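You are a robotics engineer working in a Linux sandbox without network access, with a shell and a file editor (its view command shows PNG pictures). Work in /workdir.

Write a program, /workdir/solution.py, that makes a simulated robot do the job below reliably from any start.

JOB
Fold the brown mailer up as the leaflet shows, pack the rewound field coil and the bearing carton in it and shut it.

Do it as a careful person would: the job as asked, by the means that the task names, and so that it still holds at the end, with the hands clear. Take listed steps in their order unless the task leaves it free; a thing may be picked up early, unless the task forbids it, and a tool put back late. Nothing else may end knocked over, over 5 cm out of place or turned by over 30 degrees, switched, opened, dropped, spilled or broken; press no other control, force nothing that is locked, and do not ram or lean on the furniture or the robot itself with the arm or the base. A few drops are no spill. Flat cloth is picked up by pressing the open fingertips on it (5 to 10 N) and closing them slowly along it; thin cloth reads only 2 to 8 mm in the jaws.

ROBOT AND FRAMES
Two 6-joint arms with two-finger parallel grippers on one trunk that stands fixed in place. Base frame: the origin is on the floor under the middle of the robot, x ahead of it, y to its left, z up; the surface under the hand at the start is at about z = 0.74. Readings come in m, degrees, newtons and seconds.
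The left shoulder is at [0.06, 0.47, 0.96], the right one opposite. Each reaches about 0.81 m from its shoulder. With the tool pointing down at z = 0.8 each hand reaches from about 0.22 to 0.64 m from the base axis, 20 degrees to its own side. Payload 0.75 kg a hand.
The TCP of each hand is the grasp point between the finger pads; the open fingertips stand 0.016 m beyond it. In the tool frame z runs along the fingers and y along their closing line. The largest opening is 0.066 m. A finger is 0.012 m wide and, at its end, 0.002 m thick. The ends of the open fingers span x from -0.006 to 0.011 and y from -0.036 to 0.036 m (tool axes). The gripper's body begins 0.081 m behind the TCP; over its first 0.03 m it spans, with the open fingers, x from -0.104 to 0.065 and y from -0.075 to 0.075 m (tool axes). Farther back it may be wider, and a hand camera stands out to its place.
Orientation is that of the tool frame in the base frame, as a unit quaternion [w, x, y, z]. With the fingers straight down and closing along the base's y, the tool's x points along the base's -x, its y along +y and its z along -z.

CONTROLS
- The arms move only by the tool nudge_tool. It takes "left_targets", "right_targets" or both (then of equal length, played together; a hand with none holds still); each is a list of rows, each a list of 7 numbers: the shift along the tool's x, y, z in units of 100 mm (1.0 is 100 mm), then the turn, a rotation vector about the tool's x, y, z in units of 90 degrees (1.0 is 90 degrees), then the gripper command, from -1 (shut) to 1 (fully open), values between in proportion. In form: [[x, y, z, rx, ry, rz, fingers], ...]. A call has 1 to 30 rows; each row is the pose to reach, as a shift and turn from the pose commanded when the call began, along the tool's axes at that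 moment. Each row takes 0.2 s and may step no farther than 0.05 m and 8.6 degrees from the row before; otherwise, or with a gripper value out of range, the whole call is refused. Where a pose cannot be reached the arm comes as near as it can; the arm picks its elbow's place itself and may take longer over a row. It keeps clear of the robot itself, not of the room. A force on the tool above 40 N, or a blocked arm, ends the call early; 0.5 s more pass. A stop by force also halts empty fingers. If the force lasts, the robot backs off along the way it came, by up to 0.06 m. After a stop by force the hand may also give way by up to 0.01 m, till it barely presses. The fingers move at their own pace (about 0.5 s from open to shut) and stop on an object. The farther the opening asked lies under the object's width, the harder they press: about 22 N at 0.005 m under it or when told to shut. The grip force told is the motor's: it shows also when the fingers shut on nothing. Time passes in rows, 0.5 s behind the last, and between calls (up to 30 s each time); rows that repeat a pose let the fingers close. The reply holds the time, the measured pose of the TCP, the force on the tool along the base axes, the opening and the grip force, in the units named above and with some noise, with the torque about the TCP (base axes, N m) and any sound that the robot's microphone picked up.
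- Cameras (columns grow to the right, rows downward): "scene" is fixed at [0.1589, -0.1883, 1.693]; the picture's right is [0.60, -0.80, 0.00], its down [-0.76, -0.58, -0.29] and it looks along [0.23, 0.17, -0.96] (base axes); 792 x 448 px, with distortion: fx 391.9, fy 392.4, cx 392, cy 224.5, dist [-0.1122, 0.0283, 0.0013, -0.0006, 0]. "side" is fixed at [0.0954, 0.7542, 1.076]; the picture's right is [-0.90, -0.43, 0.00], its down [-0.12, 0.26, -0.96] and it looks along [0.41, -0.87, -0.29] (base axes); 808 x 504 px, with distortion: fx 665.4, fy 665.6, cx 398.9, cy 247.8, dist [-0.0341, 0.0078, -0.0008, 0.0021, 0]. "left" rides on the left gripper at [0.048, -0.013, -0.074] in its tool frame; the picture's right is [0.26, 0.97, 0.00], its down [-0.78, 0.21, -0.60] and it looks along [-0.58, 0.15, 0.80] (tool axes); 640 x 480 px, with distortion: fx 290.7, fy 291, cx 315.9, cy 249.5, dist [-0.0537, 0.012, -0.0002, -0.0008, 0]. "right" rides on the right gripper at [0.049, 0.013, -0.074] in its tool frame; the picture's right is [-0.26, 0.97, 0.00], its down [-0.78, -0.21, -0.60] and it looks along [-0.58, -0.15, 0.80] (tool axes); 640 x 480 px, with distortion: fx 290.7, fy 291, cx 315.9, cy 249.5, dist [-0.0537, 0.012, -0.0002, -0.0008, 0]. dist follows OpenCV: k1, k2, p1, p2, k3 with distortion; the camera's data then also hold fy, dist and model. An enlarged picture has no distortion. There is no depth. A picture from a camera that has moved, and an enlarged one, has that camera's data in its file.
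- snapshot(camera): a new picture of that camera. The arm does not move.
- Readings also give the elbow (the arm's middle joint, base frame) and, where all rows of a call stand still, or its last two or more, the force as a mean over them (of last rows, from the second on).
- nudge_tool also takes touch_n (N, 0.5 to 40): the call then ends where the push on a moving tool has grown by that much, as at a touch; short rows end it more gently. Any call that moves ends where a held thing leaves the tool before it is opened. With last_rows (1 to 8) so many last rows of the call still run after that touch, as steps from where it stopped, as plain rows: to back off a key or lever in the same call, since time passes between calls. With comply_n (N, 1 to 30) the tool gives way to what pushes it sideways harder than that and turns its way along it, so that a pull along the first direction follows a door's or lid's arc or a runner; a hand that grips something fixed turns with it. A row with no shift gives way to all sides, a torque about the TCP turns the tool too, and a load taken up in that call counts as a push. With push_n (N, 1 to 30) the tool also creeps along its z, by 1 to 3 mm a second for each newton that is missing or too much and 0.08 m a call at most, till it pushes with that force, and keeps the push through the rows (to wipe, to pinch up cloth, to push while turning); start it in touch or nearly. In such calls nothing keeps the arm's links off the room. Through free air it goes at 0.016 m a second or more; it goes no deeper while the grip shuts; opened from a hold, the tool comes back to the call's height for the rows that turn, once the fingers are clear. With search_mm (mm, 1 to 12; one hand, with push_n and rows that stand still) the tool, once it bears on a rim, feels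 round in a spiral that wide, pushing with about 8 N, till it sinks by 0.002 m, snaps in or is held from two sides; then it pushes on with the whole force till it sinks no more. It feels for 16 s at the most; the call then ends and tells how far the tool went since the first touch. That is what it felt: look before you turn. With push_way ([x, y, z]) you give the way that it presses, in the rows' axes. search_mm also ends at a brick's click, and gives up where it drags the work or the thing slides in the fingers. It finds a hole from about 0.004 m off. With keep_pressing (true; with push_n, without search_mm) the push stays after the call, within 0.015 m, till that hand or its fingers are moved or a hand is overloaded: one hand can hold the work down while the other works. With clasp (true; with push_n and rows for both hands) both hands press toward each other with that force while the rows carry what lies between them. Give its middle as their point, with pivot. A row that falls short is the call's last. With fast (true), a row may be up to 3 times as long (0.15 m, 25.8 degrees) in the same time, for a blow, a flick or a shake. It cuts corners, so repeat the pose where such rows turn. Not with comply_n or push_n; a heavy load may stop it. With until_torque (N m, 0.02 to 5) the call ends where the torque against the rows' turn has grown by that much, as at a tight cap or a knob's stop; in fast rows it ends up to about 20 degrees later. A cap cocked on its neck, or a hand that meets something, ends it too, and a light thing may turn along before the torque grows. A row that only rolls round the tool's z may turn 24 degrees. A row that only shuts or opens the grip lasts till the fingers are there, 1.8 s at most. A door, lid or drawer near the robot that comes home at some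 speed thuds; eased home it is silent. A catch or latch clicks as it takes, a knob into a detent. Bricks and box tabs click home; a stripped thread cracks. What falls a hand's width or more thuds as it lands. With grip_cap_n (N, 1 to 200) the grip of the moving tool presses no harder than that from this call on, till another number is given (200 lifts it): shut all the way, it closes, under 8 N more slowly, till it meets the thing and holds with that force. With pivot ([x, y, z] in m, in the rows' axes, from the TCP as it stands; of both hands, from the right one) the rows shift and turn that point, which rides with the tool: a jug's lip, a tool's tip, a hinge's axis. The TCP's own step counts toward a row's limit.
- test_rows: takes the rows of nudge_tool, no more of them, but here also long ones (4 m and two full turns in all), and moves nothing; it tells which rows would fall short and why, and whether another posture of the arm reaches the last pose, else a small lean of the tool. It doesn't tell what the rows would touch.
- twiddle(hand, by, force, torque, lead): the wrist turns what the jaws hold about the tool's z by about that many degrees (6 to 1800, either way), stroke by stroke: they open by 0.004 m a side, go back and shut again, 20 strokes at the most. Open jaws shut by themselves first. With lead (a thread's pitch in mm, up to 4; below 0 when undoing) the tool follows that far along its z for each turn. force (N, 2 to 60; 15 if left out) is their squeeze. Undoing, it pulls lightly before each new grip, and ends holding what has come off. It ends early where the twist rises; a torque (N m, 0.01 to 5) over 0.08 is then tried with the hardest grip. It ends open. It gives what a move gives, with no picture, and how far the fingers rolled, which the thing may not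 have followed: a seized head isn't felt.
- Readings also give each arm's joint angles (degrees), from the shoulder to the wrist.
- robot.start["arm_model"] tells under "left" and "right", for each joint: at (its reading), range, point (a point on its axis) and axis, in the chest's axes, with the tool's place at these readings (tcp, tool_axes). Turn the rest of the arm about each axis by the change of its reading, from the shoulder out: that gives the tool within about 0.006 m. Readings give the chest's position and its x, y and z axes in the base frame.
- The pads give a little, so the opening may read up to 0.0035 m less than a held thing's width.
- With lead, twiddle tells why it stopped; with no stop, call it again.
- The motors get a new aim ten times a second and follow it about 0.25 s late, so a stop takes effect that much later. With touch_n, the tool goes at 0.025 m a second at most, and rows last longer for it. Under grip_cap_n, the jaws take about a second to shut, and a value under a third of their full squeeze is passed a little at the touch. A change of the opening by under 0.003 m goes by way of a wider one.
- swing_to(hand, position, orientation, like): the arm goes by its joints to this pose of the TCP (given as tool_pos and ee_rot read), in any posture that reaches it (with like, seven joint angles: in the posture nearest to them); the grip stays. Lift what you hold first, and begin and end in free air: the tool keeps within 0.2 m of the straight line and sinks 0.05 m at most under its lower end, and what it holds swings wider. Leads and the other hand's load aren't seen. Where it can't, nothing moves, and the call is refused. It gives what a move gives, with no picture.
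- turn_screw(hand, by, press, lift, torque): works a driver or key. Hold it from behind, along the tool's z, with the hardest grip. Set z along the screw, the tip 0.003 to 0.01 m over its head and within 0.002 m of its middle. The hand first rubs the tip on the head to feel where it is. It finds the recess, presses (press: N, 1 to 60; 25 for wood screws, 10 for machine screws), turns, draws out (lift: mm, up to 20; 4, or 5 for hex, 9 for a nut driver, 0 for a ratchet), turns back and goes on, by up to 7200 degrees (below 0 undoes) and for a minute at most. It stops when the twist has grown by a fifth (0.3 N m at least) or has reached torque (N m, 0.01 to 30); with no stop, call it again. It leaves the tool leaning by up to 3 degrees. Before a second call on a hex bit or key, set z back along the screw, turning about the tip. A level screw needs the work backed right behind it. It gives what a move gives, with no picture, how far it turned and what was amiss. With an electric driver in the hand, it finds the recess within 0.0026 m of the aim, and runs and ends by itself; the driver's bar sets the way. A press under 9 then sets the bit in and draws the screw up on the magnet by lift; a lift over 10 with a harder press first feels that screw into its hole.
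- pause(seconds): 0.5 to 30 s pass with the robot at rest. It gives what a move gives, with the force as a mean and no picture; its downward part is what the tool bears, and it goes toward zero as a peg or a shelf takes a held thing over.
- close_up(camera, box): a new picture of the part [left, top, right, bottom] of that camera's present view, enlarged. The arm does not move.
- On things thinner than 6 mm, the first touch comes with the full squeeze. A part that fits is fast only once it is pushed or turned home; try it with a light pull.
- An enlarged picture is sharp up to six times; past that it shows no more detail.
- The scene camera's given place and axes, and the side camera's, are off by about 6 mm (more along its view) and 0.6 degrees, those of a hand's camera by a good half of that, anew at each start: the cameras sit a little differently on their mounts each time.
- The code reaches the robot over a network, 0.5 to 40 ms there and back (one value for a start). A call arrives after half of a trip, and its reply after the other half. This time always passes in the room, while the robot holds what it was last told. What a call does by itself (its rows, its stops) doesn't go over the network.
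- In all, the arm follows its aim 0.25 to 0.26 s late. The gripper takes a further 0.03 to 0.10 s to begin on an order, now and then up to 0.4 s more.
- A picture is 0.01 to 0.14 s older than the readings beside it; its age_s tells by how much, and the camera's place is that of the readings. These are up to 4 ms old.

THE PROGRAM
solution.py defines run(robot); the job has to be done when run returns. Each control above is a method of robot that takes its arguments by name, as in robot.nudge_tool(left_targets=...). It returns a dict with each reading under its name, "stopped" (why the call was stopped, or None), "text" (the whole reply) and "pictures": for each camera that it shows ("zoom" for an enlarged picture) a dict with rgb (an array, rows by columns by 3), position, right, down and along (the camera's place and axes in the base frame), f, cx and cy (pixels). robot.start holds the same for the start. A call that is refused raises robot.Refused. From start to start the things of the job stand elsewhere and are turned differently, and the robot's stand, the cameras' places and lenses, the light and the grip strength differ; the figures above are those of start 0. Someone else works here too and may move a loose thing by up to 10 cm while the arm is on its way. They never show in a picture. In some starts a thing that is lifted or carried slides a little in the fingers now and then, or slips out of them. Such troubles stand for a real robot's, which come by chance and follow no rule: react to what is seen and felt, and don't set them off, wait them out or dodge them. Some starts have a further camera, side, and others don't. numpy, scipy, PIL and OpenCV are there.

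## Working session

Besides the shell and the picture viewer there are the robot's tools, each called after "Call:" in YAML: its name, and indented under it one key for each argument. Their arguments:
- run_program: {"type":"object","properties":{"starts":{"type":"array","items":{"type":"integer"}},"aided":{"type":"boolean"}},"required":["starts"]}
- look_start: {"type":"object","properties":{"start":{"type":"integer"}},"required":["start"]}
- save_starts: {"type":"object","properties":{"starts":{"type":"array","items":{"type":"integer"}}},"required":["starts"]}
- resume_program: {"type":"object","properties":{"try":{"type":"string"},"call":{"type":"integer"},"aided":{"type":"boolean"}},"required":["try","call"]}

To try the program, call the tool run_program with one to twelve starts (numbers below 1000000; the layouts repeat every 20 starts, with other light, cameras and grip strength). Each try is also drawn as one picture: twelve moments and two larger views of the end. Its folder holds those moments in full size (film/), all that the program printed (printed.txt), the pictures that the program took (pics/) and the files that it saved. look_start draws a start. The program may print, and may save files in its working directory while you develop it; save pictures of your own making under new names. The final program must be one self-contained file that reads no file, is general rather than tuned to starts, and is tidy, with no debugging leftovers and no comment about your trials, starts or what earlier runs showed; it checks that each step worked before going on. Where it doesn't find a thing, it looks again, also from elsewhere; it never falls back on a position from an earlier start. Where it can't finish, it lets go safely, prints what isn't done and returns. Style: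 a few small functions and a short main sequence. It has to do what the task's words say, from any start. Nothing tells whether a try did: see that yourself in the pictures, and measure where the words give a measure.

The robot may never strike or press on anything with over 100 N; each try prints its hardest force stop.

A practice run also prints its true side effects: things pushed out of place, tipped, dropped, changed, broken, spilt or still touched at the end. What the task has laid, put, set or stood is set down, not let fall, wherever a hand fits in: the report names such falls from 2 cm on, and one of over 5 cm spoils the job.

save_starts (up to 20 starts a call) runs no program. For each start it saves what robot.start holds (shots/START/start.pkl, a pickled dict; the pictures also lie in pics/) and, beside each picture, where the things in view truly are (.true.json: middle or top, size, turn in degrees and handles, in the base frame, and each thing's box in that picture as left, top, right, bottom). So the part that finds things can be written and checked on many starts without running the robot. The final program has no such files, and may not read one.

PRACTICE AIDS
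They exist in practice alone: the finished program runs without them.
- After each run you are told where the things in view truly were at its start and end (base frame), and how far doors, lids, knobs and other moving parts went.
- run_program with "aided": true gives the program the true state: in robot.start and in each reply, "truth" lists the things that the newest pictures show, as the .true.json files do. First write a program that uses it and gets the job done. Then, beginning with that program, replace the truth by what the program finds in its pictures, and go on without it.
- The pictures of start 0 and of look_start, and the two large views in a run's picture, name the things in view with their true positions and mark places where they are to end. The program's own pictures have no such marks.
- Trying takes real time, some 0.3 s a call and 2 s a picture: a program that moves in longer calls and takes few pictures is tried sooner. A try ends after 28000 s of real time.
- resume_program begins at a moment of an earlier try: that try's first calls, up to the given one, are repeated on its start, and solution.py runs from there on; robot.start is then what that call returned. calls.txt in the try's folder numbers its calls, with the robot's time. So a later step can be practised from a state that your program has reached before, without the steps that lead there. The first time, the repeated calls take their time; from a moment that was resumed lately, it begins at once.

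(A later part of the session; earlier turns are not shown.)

```bash
cd /workdir; cat src/a_arm.py src/b_box.py
```

```text
"""Fold the brown mailer, pack the field coil and the bearing carton in it, and shut it.

Lengths are in mm. The mailer's frame has its origin under the middle of the floor panel, u toward
the lid, v to the left and z up. Moves are written for the left hand and mirrored for the right.
"""
from collections import namedtuple

import cv2
import numpy as np
from scipy.ndimage import map_coordinates
from scipy.optimize import least_squares
from scipy.spatial.transform import Rotation

rad = np.radians
X, Y, Z = np.eye(3)


class Trouble(Exception):
    """A step that could not be done."""


def turn(vector):
    return Rotation.from_rotvec(vector).as_matrix()


def rotvec(matrix):
    return Rotation.from_matrix(matrix).as_rotvec()


def about(axis, degrees):
    return turn(np.multiply(axis, rad(degrees)))


def cos(degrees):
    return np.cos(rad(degrees))


def sin(degrees):
    return np.sin(rad(degrees))


# ---------------------------------------------------------------- arms

UPPER_ARM, FOREARM, HAND = np.array([59.55, 0, 300]), 300, 199.8
LIMITS = rad([[-175, -104, 2, -175, -105, -175], [175, 70, 178, 175, 126, 175]])
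STIFFNESS = 1000 * np.array([43, 265, 227, 10.4, 60, 10.4])
TIP = np.array([2.5, 0, 15.3])
OPEN = 66
MIDDLE = np.array([350, 0, 850])

# A tool's place and axes, the jaws' opening, and the force and torque that the tool is to exert there.
Pose = namedtuple("Pose", "place axes grip load", defaults=[np.zeros(6)])


def chain(side, q):
    """The tool's place and axes, and each joint's place and axis."""
    shoulder = np.array([60, 470 * side, 960])
    waist = turn(Z * q[0])
    upper = waist @ turn(Y * q[1])
    fore = upper @ turn(Y * q[2])
    rolled = fore @ turn(Z * q[3])
    tool = rolled @ turn(Y * q[4]) @ turn(Z * q[5])
    elbow = shoulder + upper @ UPPER_ARM
    wrist = elbow + fore[:, 2] * FOREARM
    places = np.array([shoulder, shoulder, elbow, wrist, wrist, wrist])
    axes = np.array([Z, waist[:, 1], waist[:, 1], fore[:, 2], rolled[:, 1], tool[:, 2]])
    return wrist + tool[:, 2] * HAND, tool, places, axes


def forward(side, q):
    return chain(side, q)[:2]


def jacobian(side, q):
    p, _, places, axes = chain(side, q)
    return np.vstack([np.cross(axes, p - places).T, axes.T])


def inverse(side, p, R, near):
    """The joint angles for a pose; of the wrist's two postures, the one nearer to `near`."""
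    w = p - R[:, 2] * HAND - [60, 470 * side, 960]
    upper, kink = np.linalg.norm(UPPER_ARM), np.arctan2(UPPER_ARM[0], UPPER_ARM[2])
    bend = np.arccos(np.clip((w @ w - upper ** 2 - FOREARM ** 2) / (2 * upper * FOREARM), -1, 1))
    waist = np.arctan2(w[1], w[0])
    lift = np.arctan2(np.hypot(*w[:2]), w[2]) - np.arctan2(FOREARM * np.sin(bend), upper + FOREARM * np.cos(bend))
    W = (turn(Z * waist) @ turn(Y * (lift + bend))).T @ R
    postures = [np.array([waist, lift - kink, bend + kink, np.arctan2(s * W[1, 2], s * W[0, 2]),
                          s * np.arccos(np.clip(W[2, 2], -1, 1)), np.arctan2(s * W[2, 1], -s * W[2, 0])]) for s in (1, -1)]
    return min(postures, key=lambda q: np.linalg.norm(q - near))


def gap(a, b):
    """Shift and turn that lead from pose b to pose a."""
    return np.r_[a[0] - b[0], rotvec(a[1] @ b[1].T)]


class Arm:
    """One arm, with a running estimate of how its soft joints trail their commands.

    The estimate holds the error of the remembered command (6 numbers), each joint's friction
    band (6) and steady lag (6), and what the arm's weight adds to lag (3) and band (2).
    """

    def __init__(self, name, reply):
        self.name, self.side = name, 1 if name == "left" else -1
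        self.offset, self.way, self.grip = np.zeros(6), np.zeros(6), OPEN
        self.state = np.r_[np.zeros(6), rad([.15, .7, .45, .25, .2, .2]), np.zeros(11)]
        self.doubt = np.diag(rad([0] * 6 + [.06, .2, .15, .1, .1, .1, .05, .2, .15, .05, .1, .05,
                                            .5, .3, .2, .2, .2]) ** 2)
        self.read(reply)
        self.restart()

    def read(self, reply):
        q = rad(np.delete(reply[self.name + "_joint angles"], 2)) * [self.side * -1, 1, 1, self.side * -1, 1, self.side * -1]
        told = (1000 * np.array(reply[self.name + "_tool_pos"]),
                Rotation.from_quat(np.roll(reply[self.name + "_ee_rot"], -1)).as_matrix())
        weight = np.array([10] * 3 + [1000] * 3)
        self.q = q + np.linalg.lstsq(np.vstack([jacobian(self.side, q) * weight[:, None], 2000 * np.eye(6)]),
                                     np.r_[gap(told, forward(self.side, q)) * weight, np.zeros(6)], rcond=None)[0]
        self.opening = 1000 * reply[self.name + "_opening"]

    def restart(self):
        """Take up from where the arm stands, as the robot does after a stop."""
        self.goal, self.sent, self.load = self.q.copy(), forward(self.side, self.q), np.zeros(6)
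        self.doubt[:6], self.doubt[:, :6] = 0, 0
        self.doubt[:6, :6] = np.diag([4] * 3 + [.01] * 3) ** 2

    def lag_terms(self, q, way):
        p, R, places, axes = chain(self.side, q)
        lever = -np.cross(axes, p - 120 * R[:, 2] - places)[:, 2] / [1, 500, 300, 1, 80, 1]
        weight = np.zeros((6, 5))
        weight[[1, 2, 4], [0, 1, 2]] = lever[[1, 2, 4]]
        weight[[1, 2], [3, 4]] = way[1:3] * (1 - abs(lever[1:3]))
        return np.hstack([-np.diag(way), np.eye(6), weight])

    def command(self, q, way, load):
        """Joint command under which the arm comes to q and exerts this load there."""
        return q - self.lag_terms(q, way) @ self.state[6:] + jacobian(self.side, q).T @ load / STIFFNESS

    def learn(self, before):
        """Kalman update from a stop in free air."""
        moved = ((abs(self.q - before) > rad(.1)) | ((self.goal - self.q) * self.way > 0)) & (self.way != 0)
        here, J = forward(self.side, self.q), jacobian(self.side, self.q)
        carry = np.eye(6)
        carry[:3, 3:] = np.cross(here[0] - MIDDLE, np.eye(3))
        H = np.hstack([carry, J @ self.lag_terms(self.q, self.way)])
        noise = J * (rad([.05, .12, .1, .12, .1, .12]) * np.where(moved, 1, 8)) ** 2 @ J.T
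        self.doubt += np.diag(rad([0] * 6 + [.005] * 6 + [.01, .03, .03, .02, .02, .02] + [0] * 5) ** 2)
        gain = self.doubt @ H.T @ np.linalg.inv(H @ self.doubt @ H.T + noise + np.diag([.2] * 3 + [.001] * 3) ** 2)
        self.state += gain @ (gap(here, self.sent) - H @ self.state)
        self.doubt -= gain @ H @ self.doubt
        fix = carry @ self.state[:6]
        self.sent = self.sent[0] + fix[:3], turn(fix[3:]) @ self.sent[1]
        self.state[:6] = 0

    def joints(self, pose, near):
        q = inverse(self.side, *pose[:2], near) - self.offset
        if (q < LIMITS[0]).any() or (q > LIMITS[1]).any():
            raise Trouble(f"a place is out of the {self.name} arm's reach")
        return q

    def actual(self):
        return Pose(*forward(self.side, self.q + self.offset), self.grip, self.load)

    def aim(self):
        return Pose(*forward(self.side, self.goal + self.offset), self.grip, self.load)

    def line(self, poses, step):
        """Joint rows along straight lines through the poses."""
        rows, q, (p0, R0, _, f0) = [], self.goal, self.aim()
        for p, R, g, f in poses:
            w = rotvec(R0.T @ R)
            n = max(1, int(np.ceil(max(np.linalg.norm(p - p0) / step, np.linalg.norm(w) / rad(7.5)) - .01)))
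            for t in np.arange(1, n + 1) / n:
                q = self.joints((p0 + (p - p0) * t, R0 @ turn(w * t)), q)
                rows.append((q, g, f0 + (f - f0) * t))
            p0, R0, f0 = p, R, f
        return rows


class Rig:
    """Both arms: turns lists of poses into calls of the robot."""

    def __init__(self, robot):
        self.robot, self.reply = robot, robot.start
        self.left, self.right = Arm("left", robot.start), Arm("right", robot.start)

    def take(self, reply):
        self.reply = reply
        self.left.read(reply)
        self.right.read(reply)

    def send(self, plans, **options):
        """Play rows of (command, goal, way, grip, load), cut up into the steps that the robot takes."""
        rows, last = [], {arm: inverse(arm.side, *arm.sent, arm.goal) for arm in plans}
        for k in range(max(map(len, plans.values()))):
            row = {arm: plan[min(k, len(plan) - 1)] for arm, plan in plans.items()}
            steps = [gap(forward(arm.side, row[arm][0]), forward(arm.side, last[arm])) for arm in plans]
            n = max(1, *(int(np.ceil(max(np.linalg.norm(s[:3]) / 46, np.linalg.norm(s[3:]) / rad(8.1)))) for s in steps))
            rows += [{arm: (last[arm] + (row[arm][0] - last[arm]) * j / n, *row[arm][1:]) for arm in plans}
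                     for j in range(1, n + 1)]
            last = {arm: row[arm][0] for arm in plans}
        for first in range(0, len(rows), 30):
            targets = {arm.name + "_targets": [] for arm in plans}
            for arm in plans:
                p0, R0 = arm.sent
                for row in rows[first:first + 30]:
                    command, arm.goal, arm.way, arm.grip, arm.load = row[arm]
                    p, R = arm.sent = forward(arm.side, command)
                    targets[arm.name + "_targets"].append(
                        np.r_[R0.T @ (p - p0) / 100, rotvec(R0.T @ R) / rad(90), min(2 * arm.grip / OPEN - 1, 1)].tolist())
            self.take(self.robot.nudge_tool(**targets, **options))
            short = [why for key, why in self.reply.items() if "out of reach" in key]
            if short or self.reply["stopped"]:
                for arm in plans:
                    arm.restart()
                if short:
                    raise Trouble(f"a move fell short: {short[0]}")
                return False
        return True

    def play(self, paths, rest=False, free=False, **options):
        """Follow joint rows. rest: end with the joints' friction unloaded; free: the path ends in
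        free air, where lag can be learned."""
        plans = {}
        for arm, rows in paths.items():
            way, mark, plans[arm] = arm.way, arm.q, []
            for q, grip, load in rows + rows[-1:] * free:
                moves = abs(q - mark) > rad(.04)
                way, mark = np.where(moves, np.sign(q - mark), way), np.where(moves, q, mark)
                plans[arm].append((arm.command(q, way, load), q, way, grip, load))
            if rest:
                plans[arm].append((arm.command(q, 0 * way, load), q, 0 * way, grip, load))
        before = {arm: arm.q for arm in paths}
        done = self.send(plans, **options)
        for arm in paths if done and free else ():
            arm.learn(before[arm])
        return done

    def move(self, arm, *poses, step=40, **options):
        return self.play({arm: arm.line(poses, step)}, **options)

    def swing(self, targets, flipped=()):
        """Go through free air by the joints, both arms at once if both are given. The arms named
        in `flipped` end with the wrist bent upward."""
        paths = {}
        for arm, pose in targets.items():
            q = arm.joints(pose, np.eye(6)[4] * (-999 if arm in flipped else 999))
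            steps = jacobian(arm.side, (q + arm.goal) / 2) @ (q - arm.goal)
            n = 1 + int(max(np.linalg.norm(steps[:3]) / 42, np.linalg.norm(steps[3:]) / rad(7.4)))
            paths[arm] = [(arm.goal + (q - arm.goal) * k / n, pose.grip, pose.load) for k in range(1, n + 1)]
        return self.play(paths, free=True, grip_cap_n=200)

    def reach(self, arm, *poses, within=.8, step=40):
        """Move through free air and trim the last pose until the arm truly stands there."""
        self.move(arm, *poses, step=step, free=True)
        for _ in range(3):
            if np.linalg.norm(arm.actual()[0] - poses[-1][0]) < within:
                break
            self.move(arm, poses[-1], free=True)

    def press(self, arm, load):
        """Exert another load where the arm stands."""
        return self.send({arm: [(arm.command(arm.goal, np.zeros(6), load), arm.goal, np.zeros(6), arm.grip, load)]})

    def jaws(self, arm, opening, **options):
        """Move the fingers alone, and wait till they stand."""
        for _ in range(4):
            before = arm.opening
            self.take(self.robot.nudge_tool(**{arm.name + "_targets": [[0] * 6 + [2 * opening / OPEN - 1]] * 2}, **options))
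            arm.grip = opening
            if self.reply["stopped"]:
                arm.restart()
            if abs(arm.opening - before) < .5 or abs(arm.opening - opening) < 1:
                break

    def wait(self, seconds):
        self.take(self.robot.pause(seconds=seconds))


# ---------------------------------------------------------------- the mailer

CARD = 3
EAR = [(59.6, 90), (118, 90), (116, 116.7), (101, 142), (63.5, 142), (59.6, 139)]
WING = [(123, 82), (222.5, 82), (203.5, 136), (169, 136), (153, 125), (138, 112), (128.5, 99.5), (124.5, 90)]
TUCK = [(228.6, 77.5), (266, 77.5), (274, 76), (280.4, 71.5), (284.9, 65), (286.5, 57)]


def band(u0, u1, v0, v1):
    return [(u0, v0), (u1, v0), (u1, v1), (u0, v1)]


def die_cut():
    """Each panel's parent, a point on its crease, the crease's axis and its outline on the flat blank."""
    panels = {"floor": (None, (0, 0), X, band(-56.5, 56.5, -93.3, 93.3)),
              "front": ("floor", (-56.5, 0), Y, band(-119.5, -56.5, -90, 90)),
              "back": ("floor", (56.5, 0), -Y, band(56.5, 119.5, -90, 90)),
              "lid": ("back", (119.5, 0), -Y, band(119.5, 228.6, -82, 82)),
              "tuck": ("lid", (228.6, 0), -Y, [(u, -v) for u, v in TUCK] + TUCK[::-1])}
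    for name, s in ("left ", 1), ("right ", -1):
        for part, parent, v, outline in (
                ("front ear", "front", 90, [(-u, v) for u, v in EAR[::-1]]), ("back ear", "back", 90, EAR),
                ("wing", "lid", 82, WING), ("outer", "floor", 93.3, band(-58, 58, 93.3, 156.3)),
                ("top", name + "outer", 156.3, band(-54, 54, 156.3, 163.1)),
                ("inner", name + "top", 163.1, [(-54, 163.1), (54, 163.1), (51, 224.2), (-51, 224.2)])):
            panels[name + part] = parent, (0, s * v), s * X, [(a, s * b) for a, b in outline[::s]]
    return panels


PANELS = die_cut()


def unfold(folds, R=np.eye(3), p=np.zeros(3)):
    """For each panel, the turn and shift that carry it from the flat blank to its place."""
    frames = {None: (R, p)}
    for name, (parent, point, axis, _) in PANELS.items():
        R, p = frames[parent]
        folded = R @ about(axis, folds[name])
        frames[name] = folded, p + (R - folded) @ np.r_[point, CARD / 2]
    return frames


class Mailer:
    """Where the mailer lies and how far each crease is folded (degrees)."""

    def __init__(self, origin, heading):
        self.origin, self.heading, self.folds = np.array(origin, float), heading, dict.fromkeys(PANELS, 0.)

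    def frames(self):
        return unfold(self.folds, about(Z, self.heading), self.origin)

    def fold(self, arm, part):
        return self.folds[part if part in PANELS else f"{arm.name} {part}"]

    def spot(self, arm, point, folds):
        """Where a point of the flat blank comes under these folds, and which way the card faces there.

        The point lies on the last panel named, and is given for the left side."""
        names = [part if part in PANELS else "left " + part for part in folds]
        present = {name: self.folds[name.replace("left", arm.name)] for name in PANELS}
        R, p = unfold(present | dict(zip(names, folds.values())))[names[-1]]
        return R @ point + p, R[:, 2]

    def tipped(self, pose, point, axis, angle):
        """Where a hand that holds the mailer goes when the mailer is turned about a line."""
        M = about(Z, self.heading)
        centre, R = self.origin + M @ point, about(M @ axis / np.linalg.norm(axis), angle)
        return pose._replace(place=centre + R @ (pose.place - centre), axes=R @ pose.axes)

    def pose(self, arm, place, roll, lean=0, pitch=0, grip=0, finger=0, force=(0, 0, 0), skew=0, yaw=0):
        """The pose that puts a fingertip at a place given for the left side.

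        The hand, pointing down, has its camera at the bearing `roll` from u; then it leans
        toward its own side and pitches toward the robot. finger: 1 or -1 along the left
        tool's y, or 0 for midway between both.
        """
        s, M = arm.side, about(Z, self.heading)
        R = M @ about(Z, s * yaw) @ about(Y, -pitch) @ about(X, -s * lean) @ about(Z, s * roll) @ np.diag([1, -1, -1]) @ about(Y, skew)
        tip, force = R @ (TIP + Y * s * finger * grip / 2), M @ np.multiply(force, [1, s, 1])
        return Pose(self.origin + M @ np.multiply(place, [1, s, 1]) - tip, R, grip, np.r_[force, np.cross(tip, force)])
```

```bash
cd /workdir; cat src/d_ops.py src/e_close.py
```

```text
# ---------------------------------------------------------------- moves

FRICTION = .5


def home(arm):
    """Beside the mailer, with the hand's camera looking at it."""
    return Pose(np.array([350, 20 + 250 * arm.side, 900.]), about(Z, 90 * arm.side) @ np.diag([1, -1, -1]), OPEN)


def retire(rig, *arms):
    rig.swing({arm: home(arm) for arm in arms})


def back_off(rig, arm, *shifts, grip=None):
    """Stop pressing and go through shifts given for the left side."""
    p, R, g, _ = arm.aim()
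    rig.move(arm, *[Pose(p + np.multiply(shift, [1, arm.side, 1]), R, g if grip is None else grip)
                    for shift in ((0, 0, 0), *shifts)], grip_cap_n=200)


def moment(length, angle, rest=0):
    """The moment (N mm) with which a crease resists at an angle."""
    return .0185 * length * max(min(angle - rest, 7.4 + .43 * angle), 0)


def hold(rig, box, arm, place, roll, lean, pitch=0, force=(0, 0, -14), above=90, grip=0):
    """Press the card on the table with the closed fingertips."""
    def at(height, force=(0, 0, 0)):
        return box.pose(arm, (*place, CARD + 5 * sin(lean) + height), roll, lean, pitch, grip, force=force)
    rig.swing({arm: at(above)})
    rig.move(arm, at(7), free=True)
    rig.move(arm, at(2), at(0, (0, 0, -6)), rest=True)
    rig.press(arm, at(0, force).load)


def drag(rig, box, origin, heading):
    """Slide the blank over the table under the fingertips of both hands."""
    arms, start, turned = (rig.left, rig.right), box.origin, box.heading

    def at(arm, height, press=0):
        return box.pose(arm, (20, 130, CARD + 1 + height), 90, 15, force=-press * Z)
    rig.swing({arm: at(arm, 60) for arm in arms})
    rig.play({arm: arm.line([at(arm, 8)], 30) for arm in arms}, free=True)
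    rig.play({arm: arm.line([at(arm, 0, 7)], 4) for arm in arms}, rest=True)
    poses = {arm: [] for arm in arms}
    for t in np.linspace(0, 1, 2 + int(np.linalg.norm(origin - start) / 10 + abs(heading - turned) / 3))[1:]:
        box.origin, box.heading = start + (origin - start) * t, turned + (heading - turned) * t
        for arm in arms:
            poses[arm].append(at(arm, 0, 7))
    for _ in range(4):
        behind = {arm: (at(arm, 0).place - arm.actual().place) * [1, 1, 0] for arm in arms}
        if max(map(np.linalg.norm, behind.values())) < 3:
            break
        pull = {arm: FRICTION * 7 * way / max(np.linalg.norm(way), 3) + (0 if len(poses[arm]) > 1 else way / 4) for arm, way in behind.items()}
        rig.play({arm: arm.line([p._replace(load=p.load + np.r_[pull[arm], 0, 0, 0]) for p in poses[arm]], 30) for arm in arms})
        poses = {arm: [at(arm, 0, 7)] for arm in arms}
    rig.play({arm: arm.line([at(arm, 0), at(arm, 3), at(arm, 60)], 30) for arm in arms})
    retire(rig, *arms)


def start_front(rig, box):
    """Tip up the flat front wall: one finger stands on its crease, the other bears on its notch.

    The outer finger closes while it hovers just over the table, and is then seated on the table
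    to get hold of the whole edge.
    """
    arm = rig.left

    def at(tilt, press=0, height=0, grip=0):
        pose = box.pose(arm, (-48, 0, CARD + height), 90, 0, -tilt, grip or arm.opening, 1, -press * Z)
        couple = moment(180, tilt + 3) if tilt > 0 else -press * 30
        return pose._replace(grip=grip, load=pose.load + np.r_[0, 0, 0, about(Z, box.heading) @ Y * couple * (press > 0)])
    rig.swing({arm: at(-2.1, 0, 50, OPEN)})
    rig.reach(arm, at(-2.1, 0, 25, OPEN), at(-2.1, 0, 6, OPEN), step=12, within=1.4)
    rig.move(arm, at(-2.1, 10, 3, OPEN), at(-2.1, 10, 0, OPEN), rest=True)
    rig.jaws(arm, 0, grip_cap_n=4)
    rig.move(arm, at(-3.6, 20), rest=True)
    rig.move(arm, at(3, 20), grip_cap_n=12)
    if arm.opening > 45:
        rig.move(arm, *[at(tilt, 15) for tilt in np.linspace(9, 38, 6)])
    if arm.opening > 42:
        loose = at(38, 0, 1, min(arm.opening + 7, OPEN))
        rig.move(arm, loose, loose, grip_cap_n=200)
    back_off(rig, arm, (0, 0, 8), (15, 0, 80))
    retire(rig, arm)


def fold_front(rig, box):
    """Push the front wall up and far over, so that it springs back to upright."""
    left, right, start = rig.left, rig.right, box.folds["front"]
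    depth = min(63 * sin(start) - 3.5, 10)

    def at(angle, spring=0, away=(0, 0, 0)):
        along, out = np.array([-cos(angle), 0, sin(angle)]), np.array([-sin(angle), 0, -cos(angle)])
        tip = np.array([-56.5, 30, 1.5]) + 63 * along + 1.5 * out - depth * (Z if angle < 90 else along)
        slope = np.interp(angle, [10, 45, 90, 150], [25, 15, -20, -65])
        force = np.array([cos(slope), 0, sin(slope)]) * spring / np.interp(angle, [90, 100], [63, 63 - depth]) / sin(angle + slope)
        return box.pose(left, tip + away, 90, np.interp(angle, [30, 100], [10, 22]), 3, OPEN, -1, force)
    hold(rig, box, right, (32, 10), 270, 30, force=(-1, 0, -14))
    rig.swing({left: at(start, 0, (-7, 20, 60))})
    rig.reach(left, at(start, 0, (-7, 0, 15)), at(start, 0, (-7, 0, 0)), step=15, within=1.5)
    for part in np.array_split(np.linspace(start, 147, 28), 7):
        rig.move(left, *[at(a, moment(180, a + 3, start)) for a in part])
    rig.wait(12)
    rig.move(left, *[at(a, moment(180, a, 88)) for a in np.linspace(140, 80, 8)], at(80, 0, (-6, 20, 40)))
    back_off(rig, right, (0, 30, 90))
    retire(rig, left, right)


def pinch_front(rig, box, arm, v, roll, lean):
    """Take the front wall by its top; returns the hand's pose."""
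    place, _ = box.spot(arm, (-106, v, 1.5), {"front": 90})
    above, there = (box.pose(arm, place + away, roll, lean, grip=50) for away in ((-18, 0, 50), 0))
    rig.swing({arm: above})
    rig.reach(arm, there, within=2.5)
    rig.jaws(arm, 0)
    if arm.opening < 1.5:
        raise Trouble("the fingers missed the front wall")
    return there._replace(grip=0)


def let_go(rig, arm):
    back_off(rig, arm)
    rig.jaws(arm, 40)
    back_off(rig, arm, (0, 0, 50))


def behind_lid(box, arm, angle, radius, lean, skew, grip, spring=0, away=(0, 0, 0)):
    """The hand lies across the lid's edge, with one fingertip on its outer face."""
    along, out = np.array([cos(angle), 0, sin(angle)]), np.array([sin(angle), 0, -cos(angle)])
    return box.pose(arm, [56.5, 70, 0] + radius * along + away, 180, lean, angle + 3, grip, 1, -out * spring / radius, skew)


def start_back(rig, box):
    """Get a finger under the lid, and push the back wall upright."""
    left, right = rig.left, rig.right

    def at(angle, rest=None, away=(0, 0, 0)):
        lean, skew, grip = (np.interp(angle, [5, 25, 45, 65], row) for row in ([60, 78, 88, 92], [0, 5, 10, 10], [OPEN, OPEN, 46, 46]))
        return behind_lid(box, right, angle, 90, lean, skew, grip, 0 if rest is None else moment(180, angle, rest), away)
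    rig.swing({right: at(5, away=(0, 100, 80))}, [right])
    rig.move(right, at(5, away=(0, 80, 20)), free=True)
    held = pinch_front(rig, box, left, -50, 90, 12)
    rig.move(left, *[box.tipped(held, (51, 224, 0), (-232, 164, 0), a) for a in (6, 13)])
    rig.move(right, at(5, away=(0, 45, 8)), at(5), step=20)
    rig.move(left, *[box.tipped(held, (51, 224, 0), (-232, 164, 0), a) for a in (6, 2)])
    let_go(rig, left)
    hold(rig, box, left, (-18, -30), 0, 15, 12, above=95)
    rig.move(right, *[at(a, 0) for a in np.linspace(10, 104, 20)])
    rig.wait(5)
    rig.move(right, *[at(a, 55) for a in np.linspace(96, 50, 7)], at(50, away=(0, 100, 10)))
    back_off(rig, left, (0, 10, 20), (-10, 110, 100))
    retire(rig, left, right)


def fold_back(rig, box):
    """Push the back wall far over, holding the mailer by its left side, clear of the lid's way."""
    left, right, start = rig.left, rig.right, box.folds["back"]

    def at(angle, rest=None, away=(0, 0, 0)):
        lean, skew = np.interp(angle, [55, 90, 148], [98, 104, 130]), np.interp(angle, [90, 135], [20, 0])
        return behind_lid(box, right, angle, np.interp(angle, [65, 130], [86, 68]), lean, skew, 46, 0 if rest is None else moment(180, angle, rest), away)
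    hold(rig, box, left, (0, 180), 270, 20, grip=OPEN)
    rig.swing({right: at(start - 12, away=(0, 110, 50))}, [right])
    rig.move(right, at(start - 12, away=(0, 80, 10)), at(start - 10), free=True)
    for part in np.array_split(np.linspace(start, 148, 20), 4):
        rig.move(right, *[at(a, start) for a in part])
    rig.wait(12)
    rig.move(right, *[at(a, 88) for a in np.linspace(144, 78, 10)], at(78, away=(0, 100, 15)))
    back_off(rig, left, (0, 0, 90))
    retire(rig, left, right)


def fold_ears(rig, box, arm, holder):
    """Sweep one side's ears far inward, so that they spring back in line with the floor's edge."""
    hold(rig, box, holder, (-15, 25), 0, 15, 12, above=95)
    for wall, way in ("back", 1), ("front", -1):
        start = box.fold(arm, wall + " ear")

        def at(angle, rest=None, away=(0, 0, 0), height=40):
            place, inward = box.spot(arm, (way * (56.5 + height), 131, -3), {wall: 88, wall + " ear": angle})
            force, swung = 0 if rest is None else moment(50, angle, rest) / 41, way * np.interp(angle, [0, 120], [0, 1])
            return box.pose(arm, place + away, 90 + 10 * swung, 45 + 5 * (abs(swung) + swung), force=force * inward, yaw=22 * swung)
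        if start < 78:
            rig.swing({arm: at(start - 25, away=(0, 45, 80))}, [arm])
            rig.move(arm, at(start - 25, away=(0, 40, 30)), at(start - 25, away=(0, 20, 5)), at(start - 20), free=True)
            for part in np.array_split(np.linspace(start, 148, 20), 3):
                rig.move(arm, *[at(a, start, height=min(40, 52 - a / 6)) for a in part])
            rig.wait(10)
            rig.move(arm, *[at(a, 88, height=17 + a / 15) for a in np.linspace(140, 72, 7)], at(72, away=(0, 55, 25)))
    back_off(rig, holder, (0, 10, 20), (-10, 110, 100))
    retire(rig, arm, holder)


def square_back(rig, box):
    """Push the back wall upright again, till its ears stand on the floor."""
    left, right, start = rig.left, rig.right, box.folds["back"]

    def at(angle, spring=0, away=(0, 0, 0)):
        return behind_lid(box, right, angle, 90, 88, 10, 46, spring, away)
    hold(rig, box, left, (-18, -30), 0, 15, 12, above=95)
    rig.swing({right: at(start - 10, away=(0, 110, 50))}, [right])
    rig.move(right, at(start - 10, away=(0, 80, 10)), at(start - 10), free=True)
    rig.move(right, at(85, 40), at(100, 80))
    rig.wait(3)
    rig.move(right, at(78), at(78, away=(0, 100, 15)))
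    back_off(rig, left, (0, 10, 20), (-10, 110, 100))
    retire(rig, left, right)


def on_inner_wall(box, arm, outer, bend, off=0):
    """A spot on the inner wall's outer face, and the force that holds the creases there."""
    place, inward = box.spot(arm, (-12, 208, -off), {"outer": outer, "top": bend, "inner": bend})
    return place, inward * moment(108, bend) / 47


def bear_down(rig, arm, held):
    rig.move(arm, held, rest=True)
    rig.press(arm, np.r_[-12 * Z, 0, 0, 0])


def start_side(rig, box, arm, holder):
    """Tip the mailer, get a finger under one side, and curl that side up."""
    def at(outer, push=1, away=(0, 0, 0)):
        place, force = on_inner_wall(box, arm, outer, np.interp(outer, [0, 45, 75, 90], [0, 12, 30, 42]))
        place = place + np.interp(outer, [24, 40], [1, 0]) * np.array([0, -4, -8]) + away
        return box.pose(arm, place, 0, np.interp(outer, [30, 80], [55, 42]), 3, np.interp(outer, [45, 85], [OPEN, 45]), -1, push * force)
    held = pinch_front(rig, box, holder, 50, 270, 25)
    rig.swing({arm: at(24, 0, (0, 75, 50))}, [arm])
    rig.move(arm, at(24, 0, (0, 75, 5)), free=True)
    tilted = box.tipped(held, (51, -224 * arm.side, 0), (arm.side, .6, 0), 12.5)
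    rig.move(holder, tilted)
    rig.move(arm, at(24, 0), step=20)
    bear_down(rig, holder, held)
    for part in np.array_split(np.linspace(26, 96, 18), 3):
        rig.move(arm, *[at(a) for a in part])
    rig.move(arm, *[at(a, 0) for a in np.linspace(84, 42, 7)], at(42, 0, (0, 45, 20)), at(42, 0, (0, 60, 70)))


def fold_side(rig, box, arm, holder):
    """Roll the inner wall over the ears, and squeeze it against the outer wall till its tabs are home.

    The inner finger starts by the crease and slides toward the edge, which draws the outer wall
    upright; the outer finger then backs that wall."""
    def at(v, z, lean, grip, force=(0, 0)):
        return box.pose(arm, (-12, v, z), 0, lean, 8, grip, 1, (0, *force))

    def rolling(angle):
        radius = np.interp(angle, [0, 70], [24, 46])
        v, z = 85.5 - radius * cos(angle), 67 - radius * sin(angle)
        grip = 95 - v + np.interp(angle, [0, 15, 70, 90], [4, 2, 1, -2])
        return at(v, z, np.interp(angle, [0, 45], [8, 0]), grip, (0, -2 * cos(angle)))
    rig.swing({arm: at(185, 135, 10, OPEN)})
    rig.move(arm, at(180, 68, 10, OPEN), free=True)
    rig.move(arm, at(140, 72, 10, OPEN, (-1, 0)), at(110, 80, 10, OPEN, (-1.5, 0)), at(75, 81, 10, OPEN, (-2, -1)),
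             at(66, 74, 9, 50, (-2, -2)), step=12)
    for part in np.array_split(np.linspace(5, 78, 10), 3):
        rig.move(arm, *map(rolling, part))
    def astride(lean, grip, v=90, z=12, force=0):
        return box.pose(arm, (-12, v, z), 0, lean, 8, grip, force=(0, 0, force))
    rig.move(arm, astride(-5, 28, 83))
    rig.move(arm, astride(-3, 20, 85), astride(0, 10, 88), astride(4, 0), astride(6, 0))
    rig.jaws(arm, 0)
    rig.move(arm, astride(0, 0))
    rig.move(arm, astride(-5, 0))
    rig.move(arm, astride(-9, 0))
    rig.move(arm, astride(0, 0))
    back_off(rig, arm, grip=30)
    rig.jaws(arm, 30)
    back_off(rig, arm, (0, 0, 80))
    rig.move(arm, at(88, 76, 0, 0), free=True)
    rig.move(arm, at(88, 67, 0, 0, (0, -5)))
    rig.move(arm, at(88, 66, 0, 0, (0, -12)))
    rig.move(arm, at(88, 65, 0, 0, (0, -18)))
    back_off(rig, arm, (0, 0, 40))
    let_go(rig, holder)
    retire(rig, arm, holder)


def grasps(arm, place, yaw, sides):
    """Poses that take a thing across its width, those first that keep the hand's body over the table's middle."""
    found = []
    for bearing in yaw + np.arange(0, 360, 360 / sides):
        R = about(Z, bearing) @ about(Y, -12) @ np.diag([1, -1, -1])
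        pose = Pose(place + 5 * Z - R @ TIP, R, OPEN)
        body = pose.place + np.array([(-104, 0, -130), (65, 0, -60), (0, 76, -80), (0, -76, -80)]) @ R.T
        q = inverse(arm.side, *pose[:2], np.eye(6)[4] * 999)
        if abs(q[5]) < rad(165):
            found.append((max(abs(body[:, 0] - 420).max(), 150), bearing, pose))
    return [pose for *_, pose in sorted(found)]


def raised(pose, height):
    return pose._replace(place=pose.place + height * Z)


def pack(rig, box, place, yaw, sides, v):
    """Carry a thing from the table into the mailer."""
    arm = rig.right
    there = grasps(arm, place, yaw, sides)[0]
    rig.swing({arm: raised(there, 110)})
    rig.reach(arm, raised(there, 50), raised(there, 22), within=1.5)
    rig.move(arm, there, step=12)
    rig.jaws(arm, 0)
    rig.move(arm, raised(there, 100)._replace(grip=0), step=25)

    def at(height, aside=0, grip=0):
        return box.pose(arm, (8, v + aside, CARD + 5 + height), 0, 0, 12, grip)
    rig.swing({arm: at(100, 190 - v)})
    rig.reach(arm, at(90), within=1.5)
    rig.move(arm, at(10), at(-1), step=15)
    loose = arm.opening + 8
    rig.jaws(arm, loose)
    rig.move(arm, at(30, grip=loose), at(110, grip=loose), at(130, 120, loose), step=30)
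    retire(rig, arm)


def hold_front(rig, box, arm):
    bear_down(rig, arm, pinch_front(rig, box, arm, 22, 270, 17))


def crease_tuck(rig, box, arm, holder):
    """Take the tuck by its edge and bend it, only so far that it will still press on the front wall."""
    def at(tuck, grip=0, away=(0, 0, 0)):
        place, _ = box.spot(arm, (260, 66, 1.5), {"tuck": tuck})
        return box.pose(arm, place + away, 180, 90, box.folds["back"] + box.folds["lid"] + tuck, grip, skew=20)
    start = box.folds["tuck"]
    hold_front(rig, box, holder)
    rig.swing({arm: at(start, 50, (0, 110, 0))}, [arm])
    rig.reach(arm, at(start, 50, (0, 40, 0)), at(start, 50), within=2.5)
    rig.jaws(arm, 0)
    rig.move(arm, *map(at, np.linspace(start, 118, 9)), *map(at, np.linspace(104, 60, 4)))
    rig.jaws(arm, 40)
    rig.move(arm, at(60, 40, (0, 110, 0)))
    let_go(rig, holder)
    retire(rig, arm, holder)


def fold_wing(rig, box, arm, holder):
    """Sweep a wing round with one finger and squeeze it on the lid, so that it springs back to square."""
    start = box.fold(arm, "wing")

    def at(wing, push=1, away=(0, 0, 0), slack=0):
        yielded = np.interp(wing - start, [0, 15, 45, 100], [0, 1, 1, .2])
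        folds = {"back": box.folds["back"] + 3 * yielded, "lid": box.folds["lid"] + 9 * yielded}
        edge, inward = box.spot(arm, (181, 136, 0), folds | {"wing": wing})
        _, face = box.spot(arm, (181, 136, 0), folds | {"wing": max(wing, 45)})
        grip = min(80 * cos(wing / 2) + np.interp(wing, [90, 115], [14, 5]) + slack, OPEN)
        force = push * inward * moment(100, wing, start) / 40 * np.interp(wing, [95, 115], [1, 0])
        return box.pose(arm, edge - 14 * np.cross(face, Z) - slack * X / 2 + away, 90, 75, sum(folds.values()) - 90, grip, -1,
                        force, yaw=np.interp(wing, [40, 105, 180], [20, -35, 0]))
    hold_front(rig, box, holder)
    rig.swing({arm: at(start, 0, (20, 70, 20), 10)}, [arm])
    rig.move(arm, at(start, 0, (18, 30, 0), 10), at(start, 0, (12, 0, 0), 10), free=True)
    for part in np.array_split(np.linspace(start, 170, 20), 7):
        rig.move(arm, *map(at, part))
    rig.move(arm, *[at(170, 0, slack=-12)] * 2)
    rig.move(arm, *[at(a, 0, slack=10) for a in np.linspace(160, 80, 7)], at(80, 0, (0, 70, 20), 10))
    let_go(rig, holder)
    retire(rig, arm, holder)


def shut_lid(rig, box):
    """Bring the lid down by its tuck, and swing the tuck in behind the front wall while the other hand backs the mailer."""
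    left, right, start, lid = rig.left, rig.right, box.folds["tuck"], box.folds["lid"]

    def stop(away=(0, 0, 0)):
        return box.pose(left, np.add((66, 0, 35), away), 180, 28, -20, 50)

    def at(tuck, lid, push=1, away=(0, 0, 0)):
        place, inward = box.spot(right, (272, 0, -1), {"back": 88, "lid": lid, "tuck": tuck})
        return box.pose(right, place + away, 90, np.interp(tuck + lid, [60, 120], [15, 32]),
                        force=push * inward * moment(155, tuck, start - 8) / 44, yaw=70)
    rig.swing({right: at(start, lid, 0, (5, 20, 50))})
    rig.move(right, at(start, lid, 0, (0, 0, 12)), free=True)
    for part in np.array_split(np.linspace(lid, 46, 8), 2):
        rig.move(right, *[at(start + 4, a) for a in part])
    rig.swing({left: stop((30, 40, 110))})
    rig.move(left, stop((15, 0, 0)), stop())
    for part in np.array_split(np.linspace(start + 8, 112, 9), 3):
        rig.move(right, *[at(a, 48) for a in part])
    rig.move(right, at(112, 57), at(111, 64))
    rig.move(right, at(110, 68))
    rig.move(right, at(110, 68, 0, (-8, 0, 6)), at(110, 68, 0, (-20, 0, 70)))
    rig.move(left, stop((15, 0, 0)), stop((30, 40, 110)))
    retire(rig, left, right)


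def press_lid(rig, box):
    arm = rig.right

    def at(lid, force=0, height=0):
        place, inward = box.spot(arm, (205, 0, -1), {"lid": lid})
        return box.pose(arm, place + height * Z, 90, 15, force=-force * Z)
    start = box.folds["lid"]
    rig.swing({arm: at(start, 0, 70)})
    rig.move(arm, at(start, 0, 10), free=True)
    rig.move(arm, *[at(a, 3) for a in np.linspace(start, 91, 6)])
    rig.wait(10)
    back_off(rig, arm, (0, 0, 60))
    retire(rig, arm)
```

```bash
cd /workdir; cat src/y_dev.py src/z_steps.py mk.py; cat vis0.py
```

```text
import pickle, base64, zlib, traceback
LONG={'front':'front wall','back':'back wall','lid':'lid','tuck':'tuck flap','wing':'lid wing','outer':'outer wall','top':'wall top','inner':'inner wall'}
def longname(n):
    if n=='floor': return 'brown mailer'
    w=n.split(' ',1); return 'brown mailer '+(LONG[n] if len(w)==1 else w[0]+' '+LONG.get(w[1],w[1]))
SHORT={n:''.join(w[0] for w in n.split()) if ' ' in n else n[0].upper() for n in PANELS}
class Spy:
    def __init__(s,robot,n=0): s.r=robot; s.n=n; s.start=robot.start; s.Refused=robot.Refused; s.truth={}; s.now={}; s.log=[]; s.note(robot.start); s.rig=None; s.box=None
    def note(s,r):
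        s.t=r['t']
        if r.get('truth'): s.now={t['name']:t for t in r['truth']}; s.truth.update(s.now)
    def __getattr__(s,k):
        def call(**kw):
            r=getattr(s.r,k)(**kw); s.n+=1; s.note(r) if 't' in r else None
            s.log.append((s.n,k,kw,{a:b for a,b in r.items() if a!='pictures'}))
            for a in r.get('text','').split('\n'):
                if any(w in a for w in('sound','hear','click','thud','microph')): print('SOUND',s.n,a)
            if r.get('stopped') or any('reach' in a for a in r): print('STOP',s.n,r.get('stopped'),[a for a in r if 'reach' in a])
            if VERBOSE and k in('nudge_tool','pause'):
                out=''
                for arm in (s.rig.left,s.rig.right):
                    if arm.name+'_targets' in kw:
                        arm.read(r); p,R=arm.actual()[:2]; M=about(Z,s.box.heading); tip=M.T@(p+R@TIP-s.box.origin); e=M.T@(p-arm.aim()[0])
                        out+=f" {arm.name[0].upper()}{len(kw[arm.name+'_targets'])} tip({tip[0]:.0f},{tip[1]:.0f},{tip[2]:.1f}) e({e[0]:.1f},{e[1]:.1f},{e[2]:.1f}) op{arm.opening:.1f}"
                st=s.state()
                print(f"{s.n} t{s.t:.0f}{out} | {st if st!=getattr(s,'_',None) else ''}" if False else f"{s.n} t{s.t:.0f}{out} | {s.diff()}")
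            return r
        return call
    def items(s):
        d={SHORT[n]:round(s.now[longname(n)]['now']) for n in PANELS if n!='floor' and longname(n) in s.now}
        m=s.now.get('brown mailer')
        if m: d['at']=f"({m['centre'][0]*1000:.0f},{m['centre'][1]*1000:.0f},{m['centre'][2]*1000-741:.0f},h{(m['yaw']+270)%360-180:.0f},t{m['tilt']:.0f})"
        return d
    def state(s): return ' '.join(f'{k}={v}' for k,v in s.items().items() if v!=0)
    def diff(s):
        d=s.items(); old=s.__dict__.setdefault('old',{}); out=' '.join(f'{k}={v}' for k,v in d.items() if old.get(k,0)!=v); old.update(d); return out
def true_look(rig,box,picture=True):
    spy=rig.robot; seen=dict(spy.now)
    if picture and not hasattr(type(spy.r),'shot'):
        for c in ('right','scene'): spy.snapshot(camera=c); seen.update(spy.now)
    spy.now=seen
    for n in PANELS:
        if n!='floor' and longname(n) in seen: box.folds[n]=float(seen[longname(n)]['now'])
    m=spy.truth['brown mailer']; free=[n for n in ('front','back','left outer','right outer') if longname(n) not in seen]
    x0=np.r_[np.array(m['centre'][:2])*1000,(m['yaw']+270)%360-180,[box.folds[n] for n in free]]
    mid={n:np.r_[(np.min(P[3],0)+np.max(P[3],0))/2,1.5] for n,P in PANELS.items()}
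    def res(x):
        box.origin,box.heading=np.r_[x[:2],740],x[2]; box.folds.update(zip(free,x[3:])); F=box.frames()
        return np.concatenate([(F[n][0]@mid[n]+F[n][1]-1000*np.array(seen[longname(n)]['centre']))*(1 if n.split()[-1] in('floor','front','back','outer','top','inner') else .4) for n in PANELS if longname(n) in seen]+[(x-x0)*([.3,.3,1]+[.01]*len(free))])
    res(least_squares(res,x0,loss='soft_l1').x)
    for n in free: box.folds[n]=(box.folds[n]+180)%360-180
    if free and VERBOSE and not hasattr(type(spy.r),'shot'): print('inferred',{n:round(box.folds[n]) for n in free})
def dump(rig,box,name):
    state=dict(n=rig.robot.n,box=box.__dict__,left=rig.left.__dict__,right=rig.right.__dict__,truth=rig.robot.truth,now=rig.robot.now,rig={k:v for k,v in rig.__dict__.items() if k not in('robot','reply','left','right')})
    return pickle.dumps(state)
def revive(robot,blob):
    spy=Spy(robot); rig=Rig(spy); box=Mailer((0,0,740),0); spy.rig,spy.box=rig,box
    if blob:
        st=pickle.loads(blob); spy.n=st['n']; spy.truth=st['truth']; spy.now=st['now']; box.__dict__.update(st['box']); rig.left.__dict__.update(st['left']); rig.right.__dict__.update(st['right']); rig.__dict__.update(st['rig'])
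    return rig,box
VERBOSE=1

SIDE={}
def zoom(rig,box,cam,P,r):
    if hasattr(type(rig.robot.r),'shot'): return
    if cam not in SIDE: SIDE[cam]=rig.robot.snapshot(camera=cam)['pictures'][cam]
    c=SIDE[cam]; X=box.origin+about(Z,box.heading)@np.array(P,float)-1000*np.array(c['position']); z=X@c['along']; x=X@c['right']/z*c['f']+c['cx']; y=X@c['down']/z*c['f']+c['cy']; k=r*c['f']/z
    H,W=c['rgb'].shape[:2]; rig.robot.close_up(camera=cam,box=[int(max(0,x-k*W/H)),int(max(0,y-k)),int(min(W,x+k*W/H)),int(min(H,y+k))])
def warm(rig,box):
    if not hasattr(type(rig.robot.r),'shot'): rig.left.offset=rad([-1.6,0.51,-0.66,3.6,-0.21,1.78]); rig.right.offset=rad([-0.11,-0.13,0.37,0.46,-0.49,-2.74])
    if box.folds['back']==0 and hasattr(type(rig.robot.r),'shot'): rig.swing({rig.left:rig.left.aim()._replace(place=np.array([300,270,1040.]))})
    retire(rig,rig.left,rig.right)
    for d in ([60,-60,-50],[-30,-30,30],[0,0,0]): rig.swing({a:home(a)._replace(place=home(a).place+np.multiply(d,[1,a.side,1])) for a in (rig.left,rig.right)})
look=true_look
def s_drag(rig,box): look(rig,box); drag(rig,box,np.array([337,45,740.]),0)
def step(f,*a): return lambda rig,box:(look(rig,box),f(rig,box,*a))
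def until(f,done,*a,n=4):
    def go(rig,box):
        for _ in range(n):
            look(rig,box)
            if done(box): return
            f(rig,box,*a)
        raise Trouble('not done')
    return go
STEPS=[('warm',warm),('drag',s_drag),('drag2',s_drag),('front',until(start_front,lambda b:b.folds['front']>6)),('front2',until(fold_front,lambda b:b.folds['front']>70,n=2)),('back',until(start_back,lambda b:b.folds['back']>40,n=2)),('back2',until(fold_back,lambda b:b.folds['back']>84,n=3))]

def sided(f,side): return lambda rig,box:(look(rig,box),f(rig,box,*(rig.left,rig.right)[::side]))
STEPS+=[('earsL',sided(fold_ears,1)),('earsR',sided(fold_ears,-1)),('square',step(square_back)),('curlL',sided(start_side,1)),('sideL',sided(fold_side,1)),('curlR',sided(start_side,-1)),('sideR',sided(fold_side,-1))]
def s_pack(name,sides,v):
    def go(rig,box):
        look(rig,box); t=rig.robot.truth[name]; pack(rig,box,np.r_[np.array(t['centre'][:2])*1000,740],t['yaw'],sides,v); look(rig,box)
        for n in ('rewound field coil','bearing carton'): t=rig.robot.truth[n]; print(n,np.round(about(Z,-box.heading)@(np.array(t['centre'])*1000-box.origin)),t['yaw'])
    return go
STEPS+=[('coil',s_pack('rewound field coil',2,-28)),('carton',s_pack('bearing carton',4,28)),('crease',sided(crease_tuck,-1)),('wingR',sided(fold_wing,-1)),('wingL',sided(fold_wing,1)),('tuck',step(shut_lid)),('lid',step(press_lid))]
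"""python3 mk.py first last [try]: dev build; with try, embed that try's checkpoint before `first`"""
import sys,glob,pickle,base64,zlib,os
src=''.join(open(f).read() for f in sorted(glob.glob('/workdir/src/*.py')) if 'x_main' not in f)
G={}; exec(src,G); names=[n for n,_ in G['STEPS']]; a,b=names.index(sys.argv[1]),names.index(sys.argv[2]); blob=None
if len(sys.argv)>3:
    d=glob.glob(f'/workdir/runs/{sys.argv[3]}*')[0]; blob=open(f'{d}/ck_{(sys.argv+[names[a-1]])[4]}.pkl','rb').read(); print('resume',os.path.basename(d),'call',pickle.loads(blob)['n'])
src+=f'''
BLOB={base64.b64encode(zlib.compress(blob)) if blob else None!r}
def run(robot):
    rig,box=revive(robot,BLOB and zlib.decompress(base64.b64decode(BLOB))); rig.robot.diff()
    try:
        for n,f in STEPS[{a}:{b+1}]:
            f(rig,box); print('==',n,rig.robot.n,rig.robot.state()); open(f'ck_{{n}}.pkl','wb').write(dump(rig,box,n))
    except Exception: print(traceback.format_exc(limit=-3))
    pickle.dump(rig.robot.log,open('log.pkl','wb'))
    print('\\n'*PAD)
PAD=0
'''
open('/workdir/solution.py','w').write(src)
import numpy as np, cv2
from scipy.spatial.transform import Rotation as Rot
from scipy.ndimage import map_coordinates
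HALF=[(286.5,0),(286.5,57),(284.9,65),(280.4,71.5),(274,76),(266,77.5),(229,77.5),(229,82.7),(222.5,82.7),(203.5,136),(169,136),(153,125),(138,112),(128.5,99.5),(124.5,90),(123,82.7),(119.6,82.7),(119.6,90.5),(118,90.5),(116,116.7),(101,142),(63.5,142),(59.6,139),(59.6,92),(58,96),(58,157),(54,157),(54,163),(51,224.2),(40,224.2),(39,226.5),(19,226.5),(18,224.2),(0,224.2)]
FRONT=[(-u,v) for u,v in HALF[17:-1]][::-1]+[(-119.6,11),(-114,9.6),(-110,5.6),(-108.6,0)]
def outline():
    h=HALF+FRONT; P=np.array(h+[(u,-v) for u,v in h[::-1][1:-1]],float)
    L=[P]
    for a in (1,-1):
        for b in (1,-1):
            s=np.array([(17.8,84.4),(17.8,89),(41.7,89),(41.7,84.4)])*[a,b]
            L.append(s if a*b>0 else s[::-1])
    pts=[];nor=[]
    for P in L:
        for a,b in zip(P,np.roll(P,-1,0)):
            d=np.linalg.norm(b-a)
            if d<6: continue
            n=max(1,int((d-3)/4)); t=(b-a)/d
            for k in range(n): pts.append(a+t*(1.5+(d-3)*(k+.5)/n)); nor.append([t[1],-t[0]])
    return np.c_[pts,np.full(len(pts),3.)]/1000,np.c_[nor,np.zeros(len(pts))]
def project(c,X):
    x=X[...,0]/X[...,2]; y=X[...,1]/X[...,2]
    if 'dist' in c:
        k1,k2,p1,p2,k3=c['dist']; r=np.minimum(x*x+y*y,3); f=1+k1*r+k2*r*r+k3*r**3
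        x,y=x*f+2*p1*x*y+p2*(r+2*x*x),y*f+p1*(r+2*y*y)+2*p2*x*y
    return np.stack([x*c['f']+c['cx'],y*c.get('fy',c['f'])+c['cy']],-1)
def cam(c): 
    R=np.stack([c['right'],c['down'],c['along']],1); u,_,v=np.linalg.svd(R); return np.array(c['position']),u@v
def feat(c):
    im=c['rgb'].astype('f4'); s=im.sum(2)
    dark=cv2.dilate(cv2.morphologyEx((s<0.45*np.percentile(s,80)).astype('u1'),cv2.MORPH_OPEN,np.ones((5,5))),np.ones((7,7)))
    f=(im[...,0]-im[...,1])/(cv2.GaussianBlur(cv2.dilate(s,np.ones((5,5))),(0,0),3)+20)
    return cv2.GaussianBlur(f,(0,0),0.7),dark
def fit(c,R,t,draw=None):
    """R,t: blank in camera frame"""
    f,dark=feat(c); P,N=outline(); H,W=f.shape
    R0,t0=R.copy(),t.copy()
    for rng,wid in ((30,6),(30,6),(20,4),(12,3),(8,2),(5,1),(3,1),(3,1),(2.5,1)):
        X=P@R.T+t; ok=X[:,2]>0.03; x=project(c,X); tn=project(c,(P+np.cross([0,0,1],N)*1e-3)@R.T+t)-x
        n=np.stack([tn[:,1],-tn[:,0]],1); n/=np.linalg.norm(n,axis=1)[:,None]; n*=np.sign(((project(c,(P+N*1e-3)@R.T+t)-x)*n).sum(1))[:,None]
        ok&=(x[:,0]>3)&(x[:,0]<W-4)&(x[:,1]>3)&(x[:,1]<H-4)
        d=np.arange(-rng,rng+.1,.5); S=x[:,None]+n[:,None]*d[None,:,None]
        smp=lambda im,S,o=1: map_coordinates(im,[S[...,1],S[...,0]],order=o,mode='nearest')
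        g=cv2.GaussianBlur(f,(0,0),wid/2) if wid>1 else f
        G=smp(g,S-n[:,None]*wid)-smp(g,S+n[:,None]*wid); D=(smp(dark,S+n[:,None]*wid,0)>0)|(smp(dark,S,0)>0); G[D]=0
        k=np.argmax(G*np.exp(-0.5*(d/rng)**2),1); i=np.arange(len(k)); m=G[i,k]; ok&=(m>0.012)&(k>0)&(k<len(d)-1)
        k=np.clip(k,1,len(d)-2); a,b=G[i,k-1],G[i,k+1]; ok&=(a>0)&(b>0)&(smp(dark,x,0)==0); off=d[k]+.5*np.clip(.5*(a-b)/(a+b-2*m-1e-9),-1,1)
        tg=x+n*off[:,None]
        for it in range(6):
            X=P[ok]@R.T+t; x0=project(c,X); e=((tg[ok]-x0)*n[ok]).sum(1)
            J=np.stack([((project(c,X+dd*1e-5)-x0)*n[ok]).sum(1)/1e-5 for dd in [np.cross(v,X) for v in np.eye(3)]+list(np.eye(3))],1)
            w=1/(1+(e/(rng/6))**2)**2; pr=np.diag([1/0.07**2]*3+[1/0.008**2]*3)*(rng/3)**2
            cur=np.r_[Rot.from_matrix(R@R0.T).as_rotvec(),t-R@R0.T@t0]
            A=J.T@(J*w[:,None]); s=np.linalg.solve(A+pr,J.T@(w*e)-pr@cur); dR=Rot.from_rotvec(s[:3]).as_matrix(); R=dR@R; t=dR@t+s[3:]
    if draw:
        im=cv2.resize(c['rgb'][...,::-1],None,fx=2,fy=2)
        for p,o in zip(project(c,P@R.T+t),ok):
            if abs(p).max()<1e4: cv2.circle(im,(int(p[0]*2+1),int(p[1]*2+1)),2,(0,255,0) if o else (0,0,255),-1)
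        cv2.imwrite(draw,im)
    return R,t,(np.abs(e)<1).sum(),np.median(np.abs(e)),np.linalg.inv(A+pr)*0.25,(P[ok],N[ok],e,X[:,2])
```

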